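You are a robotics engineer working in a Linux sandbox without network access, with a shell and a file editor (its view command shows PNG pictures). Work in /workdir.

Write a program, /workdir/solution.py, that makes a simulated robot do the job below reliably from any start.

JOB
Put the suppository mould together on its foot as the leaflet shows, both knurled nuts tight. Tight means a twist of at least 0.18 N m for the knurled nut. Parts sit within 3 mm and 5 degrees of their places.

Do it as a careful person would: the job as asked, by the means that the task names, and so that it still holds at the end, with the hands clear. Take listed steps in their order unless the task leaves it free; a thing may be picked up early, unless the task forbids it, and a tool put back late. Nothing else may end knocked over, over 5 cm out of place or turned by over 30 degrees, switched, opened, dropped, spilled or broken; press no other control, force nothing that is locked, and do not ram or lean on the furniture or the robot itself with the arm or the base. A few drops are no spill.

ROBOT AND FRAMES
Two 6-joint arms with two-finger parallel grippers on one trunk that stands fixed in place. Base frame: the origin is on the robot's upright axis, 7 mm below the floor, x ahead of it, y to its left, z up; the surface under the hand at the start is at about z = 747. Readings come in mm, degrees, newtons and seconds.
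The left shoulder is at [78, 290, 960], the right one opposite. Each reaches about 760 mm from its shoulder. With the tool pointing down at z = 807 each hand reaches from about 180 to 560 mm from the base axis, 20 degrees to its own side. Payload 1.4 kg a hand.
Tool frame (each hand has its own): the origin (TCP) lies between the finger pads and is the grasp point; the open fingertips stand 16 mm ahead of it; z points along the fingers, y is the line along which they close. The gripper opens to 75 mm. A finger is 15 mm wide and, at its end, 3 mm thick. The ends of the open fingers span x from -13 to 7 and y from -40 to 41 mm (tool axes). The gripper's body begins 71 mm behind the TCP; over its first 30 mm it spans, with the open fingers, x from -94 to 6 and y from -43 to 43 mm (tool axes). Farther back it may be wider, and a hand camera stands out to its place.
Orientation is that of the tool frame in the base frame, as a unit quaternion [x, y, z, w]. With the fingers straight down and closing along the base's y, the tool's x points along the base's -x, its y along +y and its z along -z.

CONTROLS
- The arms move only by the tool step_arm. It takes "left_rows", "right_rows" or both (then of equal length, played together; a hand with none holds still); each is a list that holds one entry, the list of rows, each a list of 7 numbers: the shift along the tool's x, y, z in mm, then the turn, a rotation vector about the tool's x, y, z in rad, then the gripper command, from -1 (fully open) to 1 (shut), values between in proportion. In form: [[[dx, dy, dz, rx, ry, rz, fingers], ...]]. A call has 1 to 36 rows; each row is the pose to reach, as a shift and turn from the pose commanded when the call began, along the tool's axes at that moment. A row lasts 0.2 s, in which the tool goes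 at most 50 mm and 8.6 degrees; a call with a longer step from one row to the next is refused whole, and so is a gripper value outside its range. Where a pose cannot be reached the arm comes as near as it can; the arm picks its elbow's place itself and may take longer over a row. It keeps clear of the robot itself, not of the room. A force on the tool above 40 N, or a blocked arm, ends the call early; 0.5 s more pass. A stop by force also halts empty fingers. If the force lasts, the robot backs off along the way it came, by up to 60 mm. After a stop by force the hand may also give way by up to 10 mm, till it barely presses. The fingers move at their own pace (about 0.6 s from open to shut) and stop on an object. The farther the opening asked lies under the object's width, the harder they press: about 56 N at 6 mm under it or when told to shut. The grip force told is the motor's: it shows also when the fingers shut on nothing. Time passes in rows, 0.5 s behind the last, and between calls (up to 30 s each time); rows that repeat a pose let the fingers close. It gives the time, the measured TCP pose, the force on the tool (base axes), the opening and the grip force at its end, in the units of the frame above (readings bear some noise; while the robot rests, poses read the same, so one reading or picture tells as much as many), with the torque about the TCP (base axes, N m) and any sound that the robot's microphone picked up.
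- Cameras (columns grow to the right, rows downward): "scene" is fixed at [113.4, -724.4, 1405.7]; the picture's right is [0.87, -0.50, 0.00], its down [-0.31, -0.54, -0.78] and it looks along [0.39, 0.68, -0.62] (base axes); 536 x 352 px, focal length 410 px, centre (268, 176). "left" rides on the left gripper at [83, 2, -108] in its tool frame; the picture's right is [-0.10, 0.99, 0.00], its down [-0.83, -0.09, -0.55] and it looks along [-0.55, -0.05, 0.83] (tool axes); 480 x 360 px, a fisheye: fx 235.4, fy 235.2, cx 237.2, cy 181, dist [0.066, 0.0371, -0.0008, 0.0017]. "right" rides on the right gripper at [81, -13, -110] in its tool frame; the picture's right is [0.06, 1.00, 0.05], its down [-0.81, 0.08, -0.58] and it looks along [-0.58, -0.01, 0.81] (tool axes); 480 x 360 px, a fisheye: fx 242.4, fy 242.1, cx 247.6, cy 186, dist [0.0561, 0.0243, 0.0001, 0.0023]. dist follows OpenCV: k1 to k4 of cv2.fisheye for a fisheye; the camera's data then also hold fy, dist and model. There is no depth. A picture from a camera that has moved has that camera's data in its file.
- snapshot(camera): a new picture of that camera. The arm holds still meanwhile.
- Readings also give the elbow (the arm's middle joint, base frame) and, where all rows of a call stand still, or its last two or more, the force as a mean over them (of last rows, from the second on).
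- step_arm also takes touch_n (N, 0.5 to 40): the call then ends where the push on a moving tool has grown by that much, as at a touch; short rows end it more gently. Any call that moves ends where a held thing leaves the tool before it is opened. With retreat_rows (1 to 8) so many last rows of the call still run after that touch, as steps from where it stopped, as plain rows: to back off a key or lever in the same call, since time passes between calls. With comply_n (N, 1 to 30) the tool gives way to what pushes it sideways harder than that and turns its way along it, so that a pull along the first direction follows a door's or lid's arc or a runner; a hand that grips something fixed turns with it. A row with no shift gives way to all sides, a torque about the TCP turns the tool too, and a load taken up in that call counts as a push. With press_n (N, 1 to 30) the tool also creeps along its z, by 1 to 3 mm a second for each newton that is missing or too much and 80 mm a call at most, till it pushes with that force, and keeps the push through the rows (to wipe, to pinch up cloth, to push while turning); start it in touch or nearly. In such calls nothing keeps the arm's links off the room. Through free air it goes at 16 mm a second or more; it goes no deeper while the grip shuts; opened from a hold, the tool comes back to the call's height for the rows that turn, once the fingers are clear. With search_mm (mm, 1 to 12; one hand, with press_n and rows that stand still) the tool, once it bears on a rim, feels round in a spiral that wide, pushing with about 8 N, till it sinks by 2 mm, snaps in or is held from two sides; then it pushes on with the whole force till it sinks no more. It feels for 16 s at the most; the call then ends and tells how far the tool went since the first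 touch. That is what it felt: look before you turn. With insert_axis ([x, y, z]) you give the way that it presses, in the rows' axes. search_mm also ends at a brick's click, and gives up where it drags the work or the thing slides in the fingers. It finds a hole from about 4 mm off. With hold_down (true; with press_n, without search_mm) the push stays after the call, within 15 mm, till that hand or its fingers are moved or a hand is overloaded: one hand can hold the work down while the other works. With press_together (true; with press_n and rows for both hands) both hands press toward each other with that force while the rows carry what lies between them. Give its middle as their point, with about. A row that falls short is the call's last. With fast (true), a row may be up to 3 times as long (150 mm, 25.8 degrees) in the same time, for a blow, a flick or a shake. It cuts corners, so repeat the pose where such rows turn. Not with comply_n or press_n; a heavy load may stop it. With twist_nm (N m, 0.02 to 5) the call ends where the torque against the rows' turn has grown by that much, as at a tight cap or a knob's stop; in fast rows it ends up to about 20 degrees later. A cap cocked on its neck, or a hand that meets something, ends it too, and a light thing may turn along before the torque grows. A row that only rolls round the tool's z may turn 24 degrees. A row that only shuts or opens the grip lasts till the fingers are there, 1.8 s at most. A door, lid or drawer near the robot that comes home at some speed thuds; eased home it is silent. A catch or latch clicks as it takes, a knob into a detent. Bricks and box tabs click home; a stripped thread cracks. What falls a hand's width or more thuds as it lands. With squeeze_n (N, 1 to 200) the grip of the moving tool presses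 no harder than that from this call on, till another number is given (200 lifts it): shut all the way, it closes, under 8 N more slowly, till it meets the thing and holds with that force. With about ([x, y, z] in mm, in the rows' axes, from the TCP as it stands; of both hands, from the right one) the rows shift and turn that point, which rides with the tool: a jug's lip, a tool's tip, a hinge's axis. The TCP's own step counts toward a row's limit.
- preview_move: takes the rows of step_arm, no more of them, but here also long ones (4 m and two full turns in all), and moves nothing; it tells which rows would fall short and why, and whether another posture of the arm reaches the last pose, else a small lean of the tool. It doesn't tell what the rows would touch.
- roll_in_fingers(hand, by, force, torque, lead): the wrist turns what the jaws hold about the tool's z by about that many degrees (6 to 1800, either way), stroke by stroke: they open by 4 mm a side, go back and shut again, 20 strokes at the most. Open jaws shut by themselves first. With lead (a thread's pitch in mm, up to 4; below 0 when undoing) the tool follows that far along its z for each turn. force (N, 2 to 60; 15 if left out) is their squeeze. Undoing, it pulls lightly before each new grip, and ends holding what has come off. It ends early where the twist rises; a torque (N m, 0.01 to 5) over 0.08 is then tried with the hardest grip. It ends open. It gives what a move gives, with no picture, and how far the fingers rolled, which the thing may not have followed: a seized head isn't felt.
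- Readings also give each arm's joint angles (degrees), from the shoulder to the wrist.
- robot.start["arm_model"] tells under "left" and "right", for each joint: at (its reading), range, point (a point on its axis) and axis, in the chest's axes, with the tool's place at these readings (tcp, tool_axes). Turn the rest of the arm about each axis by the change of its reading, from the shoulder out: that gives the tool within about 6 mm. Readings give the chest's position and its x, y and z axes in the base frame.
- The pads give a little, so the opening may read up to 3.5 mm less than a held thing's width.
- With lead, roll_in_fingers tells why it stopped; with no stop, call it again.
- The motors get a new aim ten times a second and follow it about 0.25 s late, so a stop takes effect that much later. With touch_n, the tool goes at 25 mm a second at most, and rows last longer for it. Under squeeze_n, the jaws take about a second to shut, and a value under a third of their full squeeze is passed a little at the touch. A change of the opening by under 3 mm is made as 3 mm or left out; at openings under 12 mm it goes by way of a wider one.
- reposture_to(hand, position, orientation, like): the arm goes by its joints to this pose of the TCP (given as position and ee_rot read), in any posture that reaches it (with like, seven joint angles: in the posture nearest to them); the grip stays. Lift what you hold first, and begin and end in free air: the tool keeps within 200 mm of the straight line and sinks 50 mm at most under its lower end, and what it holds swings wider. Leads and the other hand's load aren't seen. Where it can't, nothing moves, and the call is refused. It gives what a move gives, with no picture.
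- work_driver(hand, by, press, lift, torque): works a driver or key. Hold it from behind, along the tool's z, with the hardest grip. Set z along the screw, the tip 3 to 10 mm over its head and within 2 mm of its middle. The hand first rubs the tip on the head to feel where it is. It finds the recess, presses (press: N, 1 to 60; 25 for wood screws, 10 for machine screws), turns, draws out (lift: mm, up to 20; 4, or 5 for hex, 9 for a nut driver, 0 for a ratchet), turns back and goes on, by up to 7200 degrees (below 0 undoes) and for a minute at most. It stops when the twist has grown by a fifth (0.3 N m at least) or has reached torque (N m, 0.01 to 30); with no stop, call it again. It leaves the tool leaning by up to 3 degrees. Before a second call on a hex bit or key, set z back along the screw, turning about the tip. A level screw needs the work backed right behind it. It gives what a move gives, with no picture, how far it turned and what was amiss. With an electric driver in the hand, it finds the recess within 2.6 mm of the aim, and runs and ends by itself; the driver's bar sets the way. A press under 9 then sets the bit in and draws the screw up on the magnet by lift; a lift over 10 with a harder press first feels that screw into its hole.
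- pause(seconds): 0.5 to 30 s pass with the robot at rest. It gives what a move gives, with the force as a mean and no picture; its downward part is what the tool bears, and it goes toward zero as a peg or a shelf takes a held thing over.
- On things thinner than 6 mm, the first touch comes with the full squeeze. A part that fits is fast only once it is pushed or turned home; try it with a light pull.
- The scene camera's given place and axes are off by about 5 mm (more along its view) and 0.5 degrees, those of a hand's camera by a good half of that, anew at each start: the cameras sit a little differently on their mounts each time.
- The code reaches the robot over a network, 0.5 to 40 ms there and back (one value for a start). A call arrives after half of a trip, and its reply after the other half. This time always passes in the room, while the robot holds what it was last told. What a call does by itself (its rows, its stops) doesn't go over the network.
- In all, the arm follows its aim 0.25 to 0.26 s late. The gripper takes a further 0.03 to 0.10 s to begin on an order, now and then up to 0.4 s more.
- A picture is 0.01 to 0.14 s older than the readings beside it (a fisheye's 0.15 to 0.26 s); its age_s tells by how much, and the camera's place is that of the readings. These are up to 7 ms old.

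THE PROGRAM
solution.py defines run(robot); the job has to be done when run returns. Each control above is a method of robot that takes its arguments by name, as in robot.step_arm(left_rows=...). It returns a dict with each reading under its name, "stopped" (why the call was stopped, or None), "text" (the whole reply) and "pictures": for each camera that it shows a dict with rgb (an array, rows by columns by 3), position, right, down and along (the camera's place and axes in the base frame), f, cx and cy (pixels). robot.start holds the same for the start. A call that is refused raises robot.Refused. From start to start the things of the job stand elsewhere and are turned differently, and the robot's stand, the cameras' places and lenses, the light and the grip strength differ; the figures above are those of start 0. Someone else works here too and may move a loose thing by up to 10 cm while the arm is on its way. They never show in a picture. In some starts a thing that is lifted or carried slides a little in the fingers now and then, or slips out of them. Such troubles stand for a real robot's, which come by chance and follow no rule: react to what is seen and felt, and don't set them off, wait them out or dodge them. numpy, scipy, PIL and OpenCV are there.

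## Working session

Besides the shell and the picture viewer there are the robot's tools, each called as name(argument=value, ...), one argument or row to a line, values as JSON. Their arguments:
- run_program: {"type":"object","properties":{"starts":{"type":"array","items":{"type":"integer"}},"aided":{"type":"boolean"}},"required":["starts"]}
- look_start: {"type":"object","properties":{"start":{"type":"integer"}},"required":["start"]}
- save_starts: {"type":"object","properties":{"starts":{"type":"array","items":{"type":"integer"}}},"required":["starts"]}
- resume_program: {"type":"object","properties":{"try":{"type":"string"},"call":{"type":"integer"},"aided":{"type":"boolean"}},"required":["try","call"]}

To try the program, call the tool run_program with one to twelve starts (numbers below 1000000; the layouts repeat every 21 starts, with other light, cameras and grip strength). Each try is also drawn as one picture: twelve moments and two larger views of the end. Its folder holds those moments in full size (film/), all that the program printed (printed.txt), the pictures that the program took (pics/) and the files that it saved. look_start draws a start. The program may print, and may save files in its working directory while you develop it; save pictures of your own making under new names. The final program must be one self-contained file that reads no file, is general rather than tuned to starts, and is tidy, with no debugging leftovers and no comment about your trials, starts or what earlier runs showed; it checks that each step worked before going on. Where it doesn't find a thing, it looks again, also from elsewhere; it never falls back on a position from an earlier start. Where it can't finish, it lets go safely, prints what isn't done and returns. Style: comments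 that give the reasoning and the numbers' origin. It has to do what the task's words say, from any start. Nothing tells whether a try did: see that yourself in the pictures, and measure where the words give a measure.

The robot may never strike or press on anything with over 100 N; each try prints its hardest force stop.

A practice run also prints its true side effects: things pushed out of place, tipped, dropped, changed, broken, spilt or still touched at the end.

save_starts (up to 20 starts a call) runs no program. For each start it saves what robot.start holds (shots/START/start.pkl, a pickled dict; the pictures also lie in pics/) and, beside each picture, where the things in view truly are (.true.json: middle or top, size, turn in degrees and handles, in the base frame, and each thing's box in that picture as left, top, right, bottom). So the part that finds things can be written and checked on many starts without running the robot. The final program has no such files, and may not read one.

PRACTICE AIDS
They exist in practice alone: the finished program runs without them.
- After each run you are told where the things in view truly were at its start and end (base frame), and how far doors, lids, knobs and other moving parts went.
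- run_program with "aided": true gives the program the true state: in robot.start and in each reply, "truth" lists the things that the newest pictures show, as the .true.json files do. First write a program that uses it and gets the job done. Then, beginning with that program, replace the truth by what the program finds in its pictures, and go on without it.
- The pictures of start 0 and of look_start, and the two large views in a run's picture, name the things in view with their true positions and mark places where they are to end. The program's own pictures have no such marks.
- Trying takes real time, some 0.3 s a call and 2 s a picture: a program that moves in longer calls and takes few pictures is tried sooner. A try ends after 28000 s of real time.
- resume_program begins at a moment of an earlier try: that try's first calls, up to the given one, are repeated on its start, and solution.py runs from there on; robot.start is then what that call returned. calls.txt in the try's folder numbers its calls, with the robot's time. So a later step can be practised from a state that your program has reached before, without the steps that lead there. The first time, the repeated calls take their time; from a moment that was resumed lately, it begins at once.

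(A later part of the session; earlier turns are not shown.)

View /workdir/v/a.png

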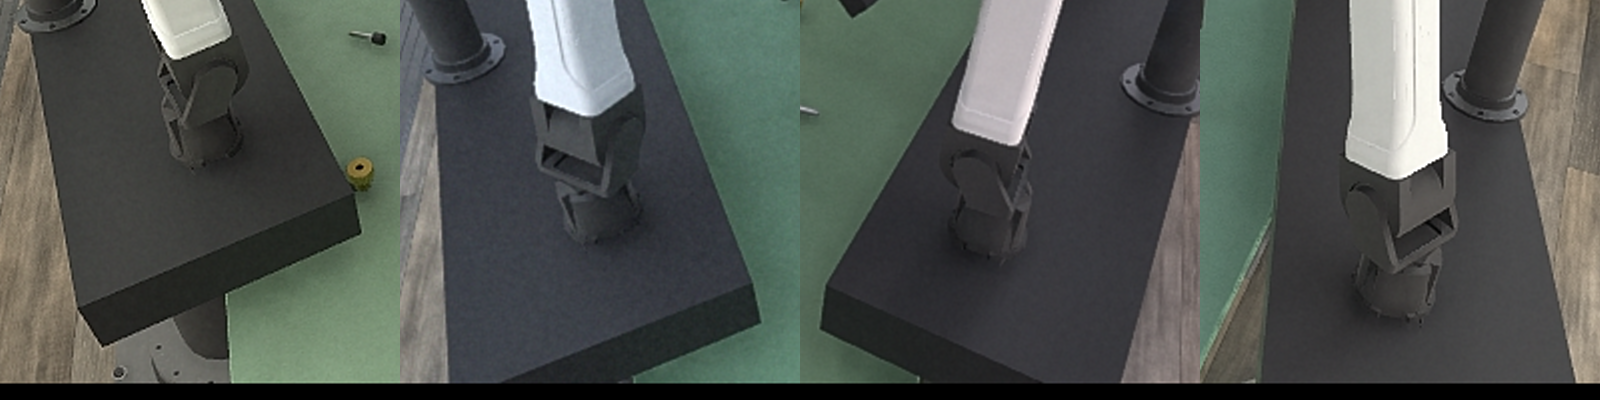

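```bash
cd /workdir && ls && cat src/a_geom.py src/b_shapes.py src/c_parts.py
```

```text
ba.py
crop.py
dev.py
fing.py
kin.py
mont.py
pics
runs
shots
solution.py
src
start0
t0.py
t1.py
t2.py
t3.py
t4.py
tab.py
v
import itertools

import cv2
import numpy as np
from scipy import ndimage
from scipy.spatial.transform import Rotation

# ----------------------------------------------------------------------------------------------
# Poses (4 x 4 matrices, mm and degrees) and the arms' kinematics
# ----------------------------------------------------------------------------------------------

X, Y, Z = np.eye(3)
DOWN = np.diag([-1.0, 1.0, -1.0])       # fingers straight down, closing along the base's y
SIDE = {"left": 1.0, "right": -1.0}


def rot(vector):
    return Rotation.from_rotvec(vector).as_matrix()


def rotvec(R):
    return Rotation.from_matrix(R).as_rotvec()


def rx(deg):
    c, s = np.cos(np.radians(deg)), np.sin(np.radians(deg))
    return np.array([[1, 0, 0], [0, c, -s], [0, s, c]])


def ry(deg):
    c, s = np.cos(np.radians(deg)), np.sin(np.radians(deg))
    return np.array([[c, 0, s], [0, 1, 0], [-s, 0, c]])


def rz(deg):
    c, s = np.cos(np.radians(deg)), np.sin(np.radians(deg))
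    return np.array([[c, -s, 0], [s, c, 0], [0, 0, 1]])


def pose(R=np.eye(3), p=(0, 0, 0)):
    T = np.eye(4)
    T[:3, :3], T[:3, 3] = R, p
    return T


def shift(v):
    return pose(p=v)


def inv(T):
    return pose(T[:3, :3].T, -T[:3, :3].T @ T[:3, 3])


def apply(T, points):
    return np.asarray(points, float) @ T[:3, :3].T + T[:3, 3]


def norm(v):
    return np.sqrt(np.sum(np.square(v), axis=-1))


def unit(v):
    return v / (norm(v)[..., None] + 1e-12)


def angle(R):
    return np.degrees(np.arccos(np.clip((np.trace(R[:3, :3]) - 1) / 2, -1, 1)))


def angle_between(a, b):
    return np.degrees(np.arccos(np.clip(unit(a) @ unit(b), -1, 1)))


def heading(v):
    return np.degrees(np.arctan2(v[1], v[0]))


def wrap(deg, period=360.0):
    return (deg + period / 2) % period - period / 2


def turned_about(R, point):
    """The motion that turns by R about a fixed point."""
    return pose(R, point - R @ point)


def nudged(T, d):
    """T shifted by d[:3] and turned about its own origin by the rotation vector d[3:] (outer axes)."""
    return pose(rot(d[3:]) @ T[:3, :3], T[:3, 3] + d[:3])


def gap(T, U):
    """The d for which nudged(U, d) is T."""
    return np.r_[T[:3, 3] - U[:3, 3], rotvec(T[:3, :3] @ U[:3, :3].T)]


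def aligned(a, b):
    """The smallest rotation that takes direction a to direction b."""
    return rot(unit(np.cross(a, b)) * np.radians(angle_between(a, b)))


# The links as robot.start["arm_model"] gives them. The last two axes meet, which makes the
# inverse kinematics closed-form. Angles here are those of the right arm; the left one is mirrored.
SHOULDER = {hand: np.array([60.0, 300.0 * side, 960.0]) for hand, side in SIDE.items()}
SHOULDER_OUT, UPPER_ARM, FOREARM, FOREARM_BEND, WRIST = 20.0, 264.0, 252.2, 103.76, 74.0
WRIST_TO_TCP = np.array([44.0, 0.0, 166.3])


def forward(hand, q):
    pitch = 90 - q[1] - q[2] - q[3]
    rises = np.radians([90 - q[1], FOREARM_BEND - q[1] - q[2], pitch])
    links = np.array([UPPER_ARM, FOREARM, WRIST])
    wrist = SHOULDER[hand] + rz(q[0]) @ [SHOULDER_OUT + links @ np.cos(rises), 0, links @ np.sin(rises)]
    R = rz(q[0]) @ ry(-90 - pitch) @ DOWN @ rx(q[4] - 90) @ rz(q[5])
    return pose(R, wrist + R @ WRIST_TO_TCP)


def joints(hand, T):
    """The six joint angles for a tool pose, elbow up; None beyond the arm's length."""
    wrist = T[:3, 3] - T[:3, :3] @ WRIST_TO_TCP - SHOULDER[hand]
    swing = heading(wrist)
    x, _, z = (rz(-swing) @ T[:3, :3]).T
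    pitch = np.arctan2(z[0], -z[2]) - np.pi / 2
    c, s = np.cos(pitch), np.sin(pitch)
    roll = np.arctan2(x[1] * (c * z[0] + s * z[2]) - z[1] * (c * x[0] + s * x[2]), s * x[0] - c * x[2])
    out, up = np.hypot(wrist[0], wrist[1]) - SHOULDER_OUT - WRIST * c, wrist[2] - WRIST * s
    span = np.hypot(out, up)
    cosine = (UPPER_ARM ** 2 + span ** 2 - FOREARM ** 2) / (2 * UPPER_ARM * span)
    if abs(cosine) > 1:
        return None
    rise = np.arctan2(up, out) + np.arccos(cosine)
    fall = np.arctan2(up - UPPER_ARM * np.sin(rise), out - UPPER_ARM * np.cos(rise))
    rise, fall, pitch, roll, side = np.degrees([rise, fall, pitch, roll, np.arcsin(min(max(z[1], -1), 1))])
    return np.array([swing, 90 - rise, FOREARM_BEND - 90 + rise - fall, 90 - FOREARM_BEND + fall - pitch,
                     90 - side, roll])


def reading(reply, hand):
    """The tool's pose as the motors tell it."""
    return pose(Rotation.from_quat(reply[hand + "_ee_rot"]).as_matrix(), reply[hand + "_position"])


# ----------------------------------------------------------------------------------------------
# Shapes: solids that hide and obstruct, and the edges that a camera sees of them
# ----------------------------------------------------------------------------------------------

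class Shape:
    """A thing as boxes and upright cylinders. Every edge sample has a point, a direction, the normals
    of the two faces that meet there, and a weight each as an outline and as a crease."""

    def __init__(self):
        self.boxes, self.cylinders, self.cones = [], [], []
        self.samples = np.zeros((0, 14))

    def edge(self, points, along, n1, n2, outline, crease):
        columns = [np.broadcast_to(np.asarray(v, float), points.shape) for v in (points, along, n1, n2)]
        if outline or crease:
            self.samples = np.vstack([self.samples, np.hstack(columns + [np.tile([outline, crease], (len(points), 1))])])
        return self

    def line(self, a, b, n1, n2, outline=1.0, crease=1.0, step=3.0):
        a, b = np.array(a, float), np.array(b, float)
        n = max(2, int(norm(b - a) / step))
        return self.edge(a + np.outer((np.arange(n) + .5) / n, b - a), unit(b - a), n1, n2, outline, crease)

    def rectangle(self, hx, hy, z, face, outline=1.0, crease=1.0, wall=1.0):
        for s in (-1, 1):
            self.line((-hx, s * hy, z), (hx, s * hy, z), face * Z, wall * s * Y, outline, crease)
            self.line((s * hx, -hy, z), (s * hx, hy, z), face * Z, wall * s * X, outline, crease, step=2.0)
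        return self

    def circle(self, x, y, z, r, face, outline=1.0, crease=1.0, wall=1.0, n=16):
        a = np.arange(n) * 2 * np.pi / n
        out = np.c_[np.cos(a), np.sin(a), 0 * a]
        return self.edge([x, y, z] + r * out, np.cross(Z, out), face * Z, wall * out, outline, crease)

    def box(self, hx, hy, z0, z1, top=(1.0, 1.0), bottom=(1.0, 0.0), upright=1.0):
        self.boxes.append((hx, hy, z0, z1))
        for sx, sy in itertools.product((-1, 1), repeat=2):
            self.line((sx * hx, sy * hy, z0), (sx * hx, sy * hy, z1), sx * X, sy * Y, upright, 0.0)
        return self.rectangle(hx, hy, z1, 1, *top).rectangle(hx, hy, z0, -1, *bottom)

    def cylinder(self, x, z0, z1, r0, r1=None, weight=1.0):
        r1 = r0 if r1 is None else r1
        self.cylinders.append((x, z0, z1, min(r0, r1)))
        n = max(2, int((z1 - z0) / 1.5))
        for t in (np.arange(n) + .5) / n:
            self.cones.append((x, z0 + t * (z1 - z0), r0 + t * (r1 - r0), (r1 - r0) / (z1 - z0), weight))
        return self

    def edges(self, eye):
        """Points, directions and weights of the edges as seen from eye; weight 0 where they face away."""
        S = self.samples
        sight = eye - S[:, :3]
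        faces = (np.sum(sight * S[:, 6:9], 1) > 0).astype(int) + (np.sum(sight * S[:, 9:12], 1) > 0)
        points, along, weights = [S[:, :3]], [S[:, 3:6]], [(faces == 1) * S[:, 12] + (faces == 2) * S[:, 13]]
        if self.cones:
            x, z, r, slope, weight = np.array(self.cones).T
            towards = np.arctan2(eye[1], eye[0] - x)
            cosine = (r + slope * (eye[2] - z)) / (np.hypot(eye[0] - x, eye[1]) + 1e-9)
            for s in (-1, 1):
                a = towards + s * np.arccos(np.clip(cosine, -1, 1))
                out = np.c_[np.cos(a), np.sin(a), 0 * a]
                points.append(np.c_[x, 0 * x, z] + r[:, None] * out)
                along.append(unit(Z + slope[:, None] * out))
                weights.append(weight * (abs(cosine) < .9))
        return np.vstack(points), np.vstack(along), np.concatenate(weights)

    def hides(self, eye, points, grow):
        """Whether the solids, grown by so many mm, lie between eye and each point."""
        d = points - eye
        d = np.where(abs(d) < 1e-9, 1e-9, d)
        hidden = np.zeros(len(points), bool)
        for hx, hy, z0, z1 in self.boxes:
            a, b = (np.array([-hx, -hy, z0]) - grow - eye) / d, (np.array([hx, hy, z1]) + grow - eye) / d
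            hidden |= np.maximum(np.minimum(a, b).max(1), 0) < np.minimum(np.maximum(a, b).min(1), 1)
        for x, z0, z1, r in self.cylinders:
            e = eye[:2] - [x, 0]
            dd = np.sum(d[:, :2] ** 2, 1)
            mid = -(d[:, :2] @ e) / dd
            half = np.sqrt(np.maximum(mid ** 2 - (e @ e - (r + grow) ** 2) / dd, 0))
            a, b = (z0 - grow - eye[2]) / d[:, 2], (z1 + grow - eye[2]) / d[:, 2]
            enter, leave = np.maximum(mid - half, np.minimum(a, b)), np.minimum(mid + half, np.maximum(a, b))
            hidden |= np.maximum(enter, 0) < np.minimum(leave, 1)
        return hidden


# The kit at its nominal size, measured in close pictures. At a given start all of it is larger or
# smaller by one common factor, which is estimated along with the poses.
STUD_X, PIN_X = 78.0, 54.0              # the holes' distances from a plate's middle
FOOT_TOP, STUD_TOP = 16.8, 67.6
PLATES = {"tip plate": 14.0, "barrel plate": 18.0, "pouring frame": 10.0}   # thickness, in the leaflet's order
STACK_TOP = FOOT_TOP + sum(PLATES.values())
PIN_SHAFT, PIN_LENGTH = 38.0, 51.5
NUT_HUB, NUT_HEIGHT = 16.8, 29.0
LID_PLUG, LID_HEIGHT = 6.0, 26.0


def resting(shape, R):
    """The pose in which a shape, turned by R, stands on the plane z = 0."""
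    return pose(R, -Z * (shape.samples[:, :3] @ R[2]).min())


class Kind:
    """A sort of part: its shape, points of known colour, and the ways in which it can lie (the usual one first)."""

    def __init__(self, name, shape, probes, ways, count=1):
        self.name, self.shape, self.count = name, shape, count
        self.probes = {colour: np.array(list(points), float) for colour, points in probes.items()}
        self.ways = [way if way.shape == (4, 4) else resting(shape, way) for way in ways]
        self.hull = shape.samples[::2, :3]
        self.middle = (self.hull.min(0) + self.hull.max(0)) / 2 * Z


def plate_kind(name, colour, sides):
    """sides: how well the lower edges show; the polished walls mirror the mat."""
    top = PLATES[name]
    shape = Shape().box(92, 21.95, 0, top, bottom=(sides, 0.0), upright=sides)
    for s in (-1, 1):
        shape.circle(s * STUD_X, 0, top, 4.5, 1, wall=-1).circle(s * PIN_X, 0, top, 4.3, 1, wall=-1)
    if name == "pouring frame":
        shape.rectangle(42.25, 15.25, top, 1, wall=-1)
    return Kind(name, shape, {colour: itertools.product((-85, -45, 0, 45, 85), (-18, 18), [top])}, [np.eye(3)])


def foot_kind():
    shape = Shape().box(109.5, 42.1, 3.3, FOOT_TOP - .3, top=(1.0, 0.0))
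    for x in (-STUD_X, STUD_X):
        shape.cylinder(x, FOOT_TOP, 56, 3.95, weight=.5).cylinder(x, 56, 66, 3.9)
        shape.circle(x, 0, STUD_TOP, 2.8, 1, crease=.5, n=12)
    return Kind("foot", shape, {"dark": itertools.product((-100, -40, 40, 100), (-33, 0, 33), [12])}, [np.eye(4)])


def pin_kind():
    """The origin is at the tip, z runs to the head."""
    shape = Shape().cylinder(0, PIN_SHAFT, PIN_LENGTH, 7.85).cylinder(0, 5, PIN_SHAFT, 3.7, weight=.4)
    shape.cylinder(0, 0, 5, 2.0, 3.7, weight=.4).circle(0, 0, 0, 2.0, -1, .5, 0.0, n=8)
    shape.circle(0, 0, PIN_LENGTH, 7.6, 1, crease=0.0, n=24).circle(0, 0, PIN_SHAFT, 7.7, -1, crease=0.0, n=24)
    probes = {"dark": [(3, 0, 42), (-3, 0, 47), (0, 4, 45), (0, -4, 45)], "metal": [(0, 0, z) for z in (8, 15, 22)]}
    return Kind("guide pin", shape, probes, [pose(ry(83.2), 3.4 * Z), ry(180)], count=2)


def nut_kind():
    shape = Shape().cylinder(0, 0, NUT_HUB, 8.55).cylinder(0, NUT_HUB, NUT_HEIGHT - 1, 14.15)
    shape.circle(0, 0, NUT_HEIGHT, 13.0, 1, n=32).circle(0, 0, NUT_HEIGHT, 4.3, 1, wall=-1)
    shape.circle(0, 0, NUT_HUB, 14.1, -1, crease=0.0, n=32).circle(0, 0, 0, 8.55, -1, crease=0.0)
    probes = {"brass": [(10, 0, 26), (-10, 0, 26), (0, 10, 26), (0, -10, 26), (5, 0, 3), (-5, 0, 3)]}
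    return Kind("nut", shape, probes, [np.eye(3), ry(90), ry(71.5), ry(180)], count=2)


def lid_kind():
    shape = Shape().box(43.8, 18.85, LID_PLUG, 9, top=(1.0, 1.0), bottom=(0.0, 0.0), upright=0.0)
    shape.box(15.1, 5.45, 9, LID_HEIGHT, top=(.3, 0.0), bottom=(0.0, 0.0), upright=.3)
    return Kind("lid", shape, {"light": itertools.product((-39, 0, 39), (-14, 14), [9])}, [np.eye(4)])


def block_kind():
    """The block that the pins are kept in. It is no part of the mould, only something to keep clear of."""
    shape = Shape().box(45, 22.5, 0, 34, top=(1.0, .3), bottom=(1.0, .3))
    probes = {"bare": itertools.product((-40, 40), (-18, 18), (5, 29)), "light": [(0, 0, 34), (45, 0, 17), (0, 22, 17)]}
    return Kind("pin block", shape, probes, [np.eye(3), rx(90), ry(-90)])


KINDS = {kind.name: kind for kind in (
    foot_kind(), plate_kind("tip plate", "brass", .2), plate_kind("barrel plate", "light", 0.0),
    plate_kind("pouring frame", "blue", .3), lid_kind(), block_kind(), nut_kind(), pin_kind())}
```

```bash
cd /workdir && cat src/base0.py src/e1.py && cat dev.py tab.py mont.py crop.py
```

```text
import numpy as np, cv2, pickle
from scipy.spatial.transform import Rotation as Rot
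np.set_printoptions(precision=1, suppress=True, linewidth=160)
SIDE = {"left": 1.0, "right": -1.0}
def rot(v): return Rot.from_rotvec(v).as_matrix()
def rotvec(R): return Rot.from_matrix(R).as_rotvec()
def rx(d): return rot([np.radians(d), 0, 0])
def ry(d): return rot([0, np.radians(d), 0])
def rz(d): return rot([0, 0, np.radians(d)])
def pose(R=np.eye(3), p=(0, 0, 0)):
    T = np.eye(4); T[:3, :3] = R; T[:3, 3] = p
    return T
def inv(T): return pose(T[:3, :3].T, -T[:3, :3].T @ T[:3, 3])
DOWN = np.diag([-1.0, 1.0, -1.0])
def ik(hand, T):
    R, p = T[:3, :3], T[:3, 3]
    w = p - R @ [44.0, 0, 166.3] - [60, 300 * SIDE[hand], 960]
    az = np.arctan2(w[1], w[0])
    M = rot([0, 0, -az]) @ R
    z = M[:, 2]
    q5 = np.arcsin(np.clip(z[1], -1, 1))
    pitch = np.arctan2(z[2], z[0])
    if pitch > np.pi / 2: pitch -= 2 * np.pi
    x0 = np.array([np.sin(pitch), 0, -np.cos(pitch)])
    q6 = np.arctan2(np.cross(x0, M[:, 0]) @ z, x0 @ M[:, 0])
    r = np.hypot(w[0], w[1]) - 20 - 74 * np.cos(pitch); h = w[2] - 74 * np.sin(pitch)
    d = np.hypot(r, h)
    c = (264 ** 2 + d * d - 252.2 ** 2) / (2 * 264 * d)
    if abs(c) > 1: return None
    e1 = np.arctan2(h, r) + np.arccos(c)
    e2 = np.arctan2(h - 264 * np.sin(e1), r - 264 * np.cos(e1))
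    e1, e2, pitch, az, q5, q6 = np.degrees([e1, e2, pitch, az, q5, q6])
    q2 = 90 - e1; q3 = 103.76 - e2 - q2; q4 = 90 - pitch - q2 - q3
    s = -SIDE[hand]
    return np.array([s * az, q2, 0, q3, q4, 90 - s * q5, s * q6])
def measured(r, hand): return pose(Rot.from_quat(r[hand + "_ee_rot"]).as_matrix(), r[hand + "_position"])
class Bot:
    def __init__(s, robot):
        s.robot = robot; s.r = robot.start; s.log = [("start", robot.start)]
        s.cmd = {h: measured(s.r, h) for h in SIDE}
        s.grip = {h: -1.0 for h in SIDE}
    def T(s, h): return measured(s.r, h)
    def note(s, tag, r, h):
        s.r = {**s.r, **r}; s.log.append((tag, r, {k: v.copy() for k, v in s.cmd.items()}))
        T = s.T(h)
        print(tag, h, "t", r.get("t"), "p", T[:3, 3], "err", T[:3, 3] - s.cmd[h][:3, 3], np.degrees(rotvec(T[:3, :3] @ s.cmd[h][:3, :3].T)), "F", s.r[h + "_ft_force"], s.r[h + "_wrist_torque"], "op", s.r[h + "_opening"], s.r[h + "_gripper_force"], "stop", r["stopped"])
    def go(s, h, T, grip=None, mm=40, deg=8, hold=0, **kw):
        if grip is not None: s.grip[h] = 1 - 2 * grip / 75
        D = inv(s.cmd[h]) @ T
        v = rotvec(D[:3, :3])
        n = int(min(36 - hold, max(1, np.ceil(np.linalg.norm(D[:3, 3]) / mm), np.ceil(np.degrees(np.linalg.norm(v)) / deg))))
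        rows = [[*map(float, D[:3, 3] * (i + 1) / n), *map(float, v * (i + 1) / n), s.grip[h]] for i in range(n)]
        rows += [rows[-1]] * hold
        r = s.robot.step_arm(**{h + "_rows": [rows]}, **kw)
        s.cmd[h] = T.copy()
        s.note("go", r, h)
        return r
    def rep(s, h, T):
        r = s.robot.reposture_to(hand=h, position=T[:3, 3].tolist(), orientation=Rot.from_matrix(T[:3, :3]).as_quat().tolist(), like=ik(h, T).tolist())
        s.cmd[h] = T.copy(); s.note("rep", r, h)
        return r
    def snap(s, c):
        r = s.robot.snapshot(camera=c); s.log.append(("snap", {**s.r, **r}, None)); return r
    def save(s): pickle.dump(s.log, open("log.pkl", "wb"))
def fk(hand, q):
    s = -SIDE[hand]
    e1 = np.radians(90 - q[1]); e2 = np.radians(103.76 - q[1] - q[3]); pitch = 90 - q[1] - q[3] - q[4]; e3 = np.radians(pitch)
    A = rz(s * q[0])
    w = A @ [20 + 264 * np.cos(e1) + 252.2 * np.cos(e2) + 74 * np.cos(e3), 0, 264 * np.sin(e1) + 252.2 * np.sin(e2) + 74 * np.sin(e3)] + [60, 300 * SIDE[hand], 960]
    R = A @ ry(-90 - pitch) @ DOWN @ rx(-s * (90 - q[5])) @ rz(s * q[6])
    return pose(R, w + R @ [44.0, 0, 166.3])
JJ = [0, 1, 3, 4, 5, 6]
def jac(hand, q):
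    T = fk(hand, q); J = np.zeros((6, 6))
    for k, j in enumerate(JJ):
        d = np.array(q, float); d[j] += .01
        U = fk(hand, d)
        J[:3, k] = (U[:3, 3] - T[:3, 3]) / 1000; J[3:, k] = rotvec(U[:3, :3] @ T[:3, :3].T)
    return J / np.radians(.01)
LO = np.array([-100, -20, -1, 28, -83, 12, -112.]); HI = np.array([100, 112, 1, 160, 83, 168, 112.])
def ok(hand, T):
    q = ik(hand, T)
    return q is not None and (q > LO).all() and (q < HI).all()
def jgo(s, h, T, grip=None):
    if grip is not None: s.grip[h] = 1 - 2 * grip / 75
    q0, q1 = ik(h, s.cmd[h]), ik(h, T)
    n = int(np.clip(np.ceil(np.abs(q1 - q0).sum() / 7), 2, 34))
    rows = []
    for i in range(n):
        D = inv(s.cmd[h]) @ fk(h, q0 + (q1 - q0) * (i + 1) / n)
        rows.append([*map(float, D[:3, 3]), *map(float, rotvec(D[:3, :3])), s.grip[h]])
    r = s.robot.step_arm(**{h + "_rows": [rows + rows[-1:] * 2]})
    s.cmd[h] = T.copy(); s.note("jgo", r, h)
def park(h): return pose(rz(30 * SIDE[h]) @ DOWN, [270, 430 * SIDE[h], 970])
def run(robot):
    import io, contextlib
    with contextlib.redirect_stdout(io.StringIO()):
        run2(robot)
def run2(robot):
    b = Bot(robot); rng = np.random.default_rng(0)
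    for h in SIDE: b.rep(h, park(h))
    things = {}
    for r in (robot.start, b.snap("scene")):
        for t in r["truth"]:
            if t["name"] not in ("leaflet", "wash bottle"): things[tuple(t["centre"])] = t
    things = list(things.values())
    for h in SIDE:
        for t in things:
            c = np.array(t["centre"])
            if c[1] * SIDE[h] < 0 and not (t["name"] == "mould foot" and abs(c[1]) < 100): continue
            big = t["size"][0] > 150
            for k in range(5 if big else 2):
                for it in range(3000):
                    R = rz(rng.uniform(-150, 150)) @ ry(rng.uniform(-45, 15)) @ rx(rng.uniform(-15, 15) * (1 + it / 1500)) @ DOWN
                    p = c - R @ [rng.uniform(-25, 25), 0, rng.uniform(50, 130 + it / 30)]
                    T = pose(R, p)
                    low = min((p + R @ v)[2] for v in ([0, 40, 16], [0, -40, 16], [95, 0, -90]))
                    near = [u["foot_top_z"][1] for u in things if np.hypot(*(np.array(u["centre"]) - p)[:2]) < 170]
                    if ok(h, T) and low > max(near + [770]) + 25 and p[0] < 660: break
                else: continue
                U = T.copy(); U[2, 3] = max(T[2, 3], 900)
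                if not ik(h, U) is not None: U = T
                try:
                    jgo(b, h, U); jgo(b, h, T); b.snap(h); jgo(b, h, U)
                except robot.Refused: b.rep(h, U)
        b.rep(h, pose(ry(-20) @ DOWN, [330, 330 * SIDE[h], 880]))
        for o in (75, 45, 25, 12, 0, 75):
            b.go(h, b.cmd[h], grip=o, hold=3); b.snap(h)
        b.rep(h, park(h))
    b.save()
"""loads the source parts into one namespace for offline work"""
import glob,pickle,sys,os
def load(ns,upto='z'):
    for f in sorted(glob.glob('/workdir/src/[a-z]_*.py')):
        if os.path.basename(f)[0]<=upto: exec(compile(open(f).read(),f,'exec'),ns)
    ns['np'].set_printoptions(precision=2,suppress=True,linewidth=180)
import json,pickle,sys,numpy as np
def truth(s):
    T={}
    for c in ('scene','left','right'):
        for t in json.load(open(f'shots/{s}/pics/000_{c}.true.json'))['things']:
            T[(t['name'],tuple(t.get('centre',t.get('top',[]))))]=t
    return list(T.values())
if __name__=='__main__':
  allT={s:truth(s) for s in range(40)}
  names=sorted({t['name'] for s in allT for t in allT[s]})
  print(names)
  for n in names:
    print('==',n)
    for s in list(range(23)):
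        print(s,' | '.join(f"{[int(x) for x in t['centre']]} {[int(x) for x in t['size']]} y{t['yaw']:.0f} t{t['tilt']} {int(t['foot_top_z'][0])}" for t in allT[s] if t['name']==n))
import sys,cv2,glob,numpy as np
# usage: mont.py out cols scale [rot] files...
out,cols,sc=sys.argv[1],int(sys.argv[2]),float(sys.argv[3]); fs=sys.argv[4:]
ro=fs[0]=='rot'
if ro: fs=fs[1:]
ims=[]
for f in fs:
    im=cv2.imread(f)
    if ro: im=im[::-1,::-1]
    im=cv2.resize(im,None,fx=sc,fy=sc,interpolation=cv2.INTER_CUBIC if sc>1 else cv2.INTER_AREA)
    cv2.putText(im,f.split('/')[-1][:-4],(3,12),0,.45,(0,255,255),1); ims.append(im)
H=max(i.shape[0] for i in ims);W=max(i.shape[1] for i in ims)
M=np.zeros((H*-(-len(ims)//cols),W*cols,3),np.uint8)
for k,i in enumerate(ims): M[k//cols*H:k//cols*H+i.shape[0],k%cols*W:k%cols*W+i.shape[1]]=i
cv2.imwrite(out,M)
import sys,cv2,numpy as np
def crops(items,out,cols,size=400):
    ims=[]
    for f,x,y,r in items:
        im=cv2.imread(f)[::-1,::-1] if isinstance(f,str) else f
        k=size/(2*r); M=np.array([[k,0,size/2-k*x],[0,k,size/2-k*y]])
        ims.append(cv2.warpAffine(np.ascontiguousarray(im),M,(size,size),flags=cv2.INTER_CUBIC))
    while len(ims)%cols: ims.append(ims[0]*0)
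    cv2.imwrite(out,np.vstack([np.hstack(ims[i:i+cols]) for i in range(0,len(ims),cols)]))
```

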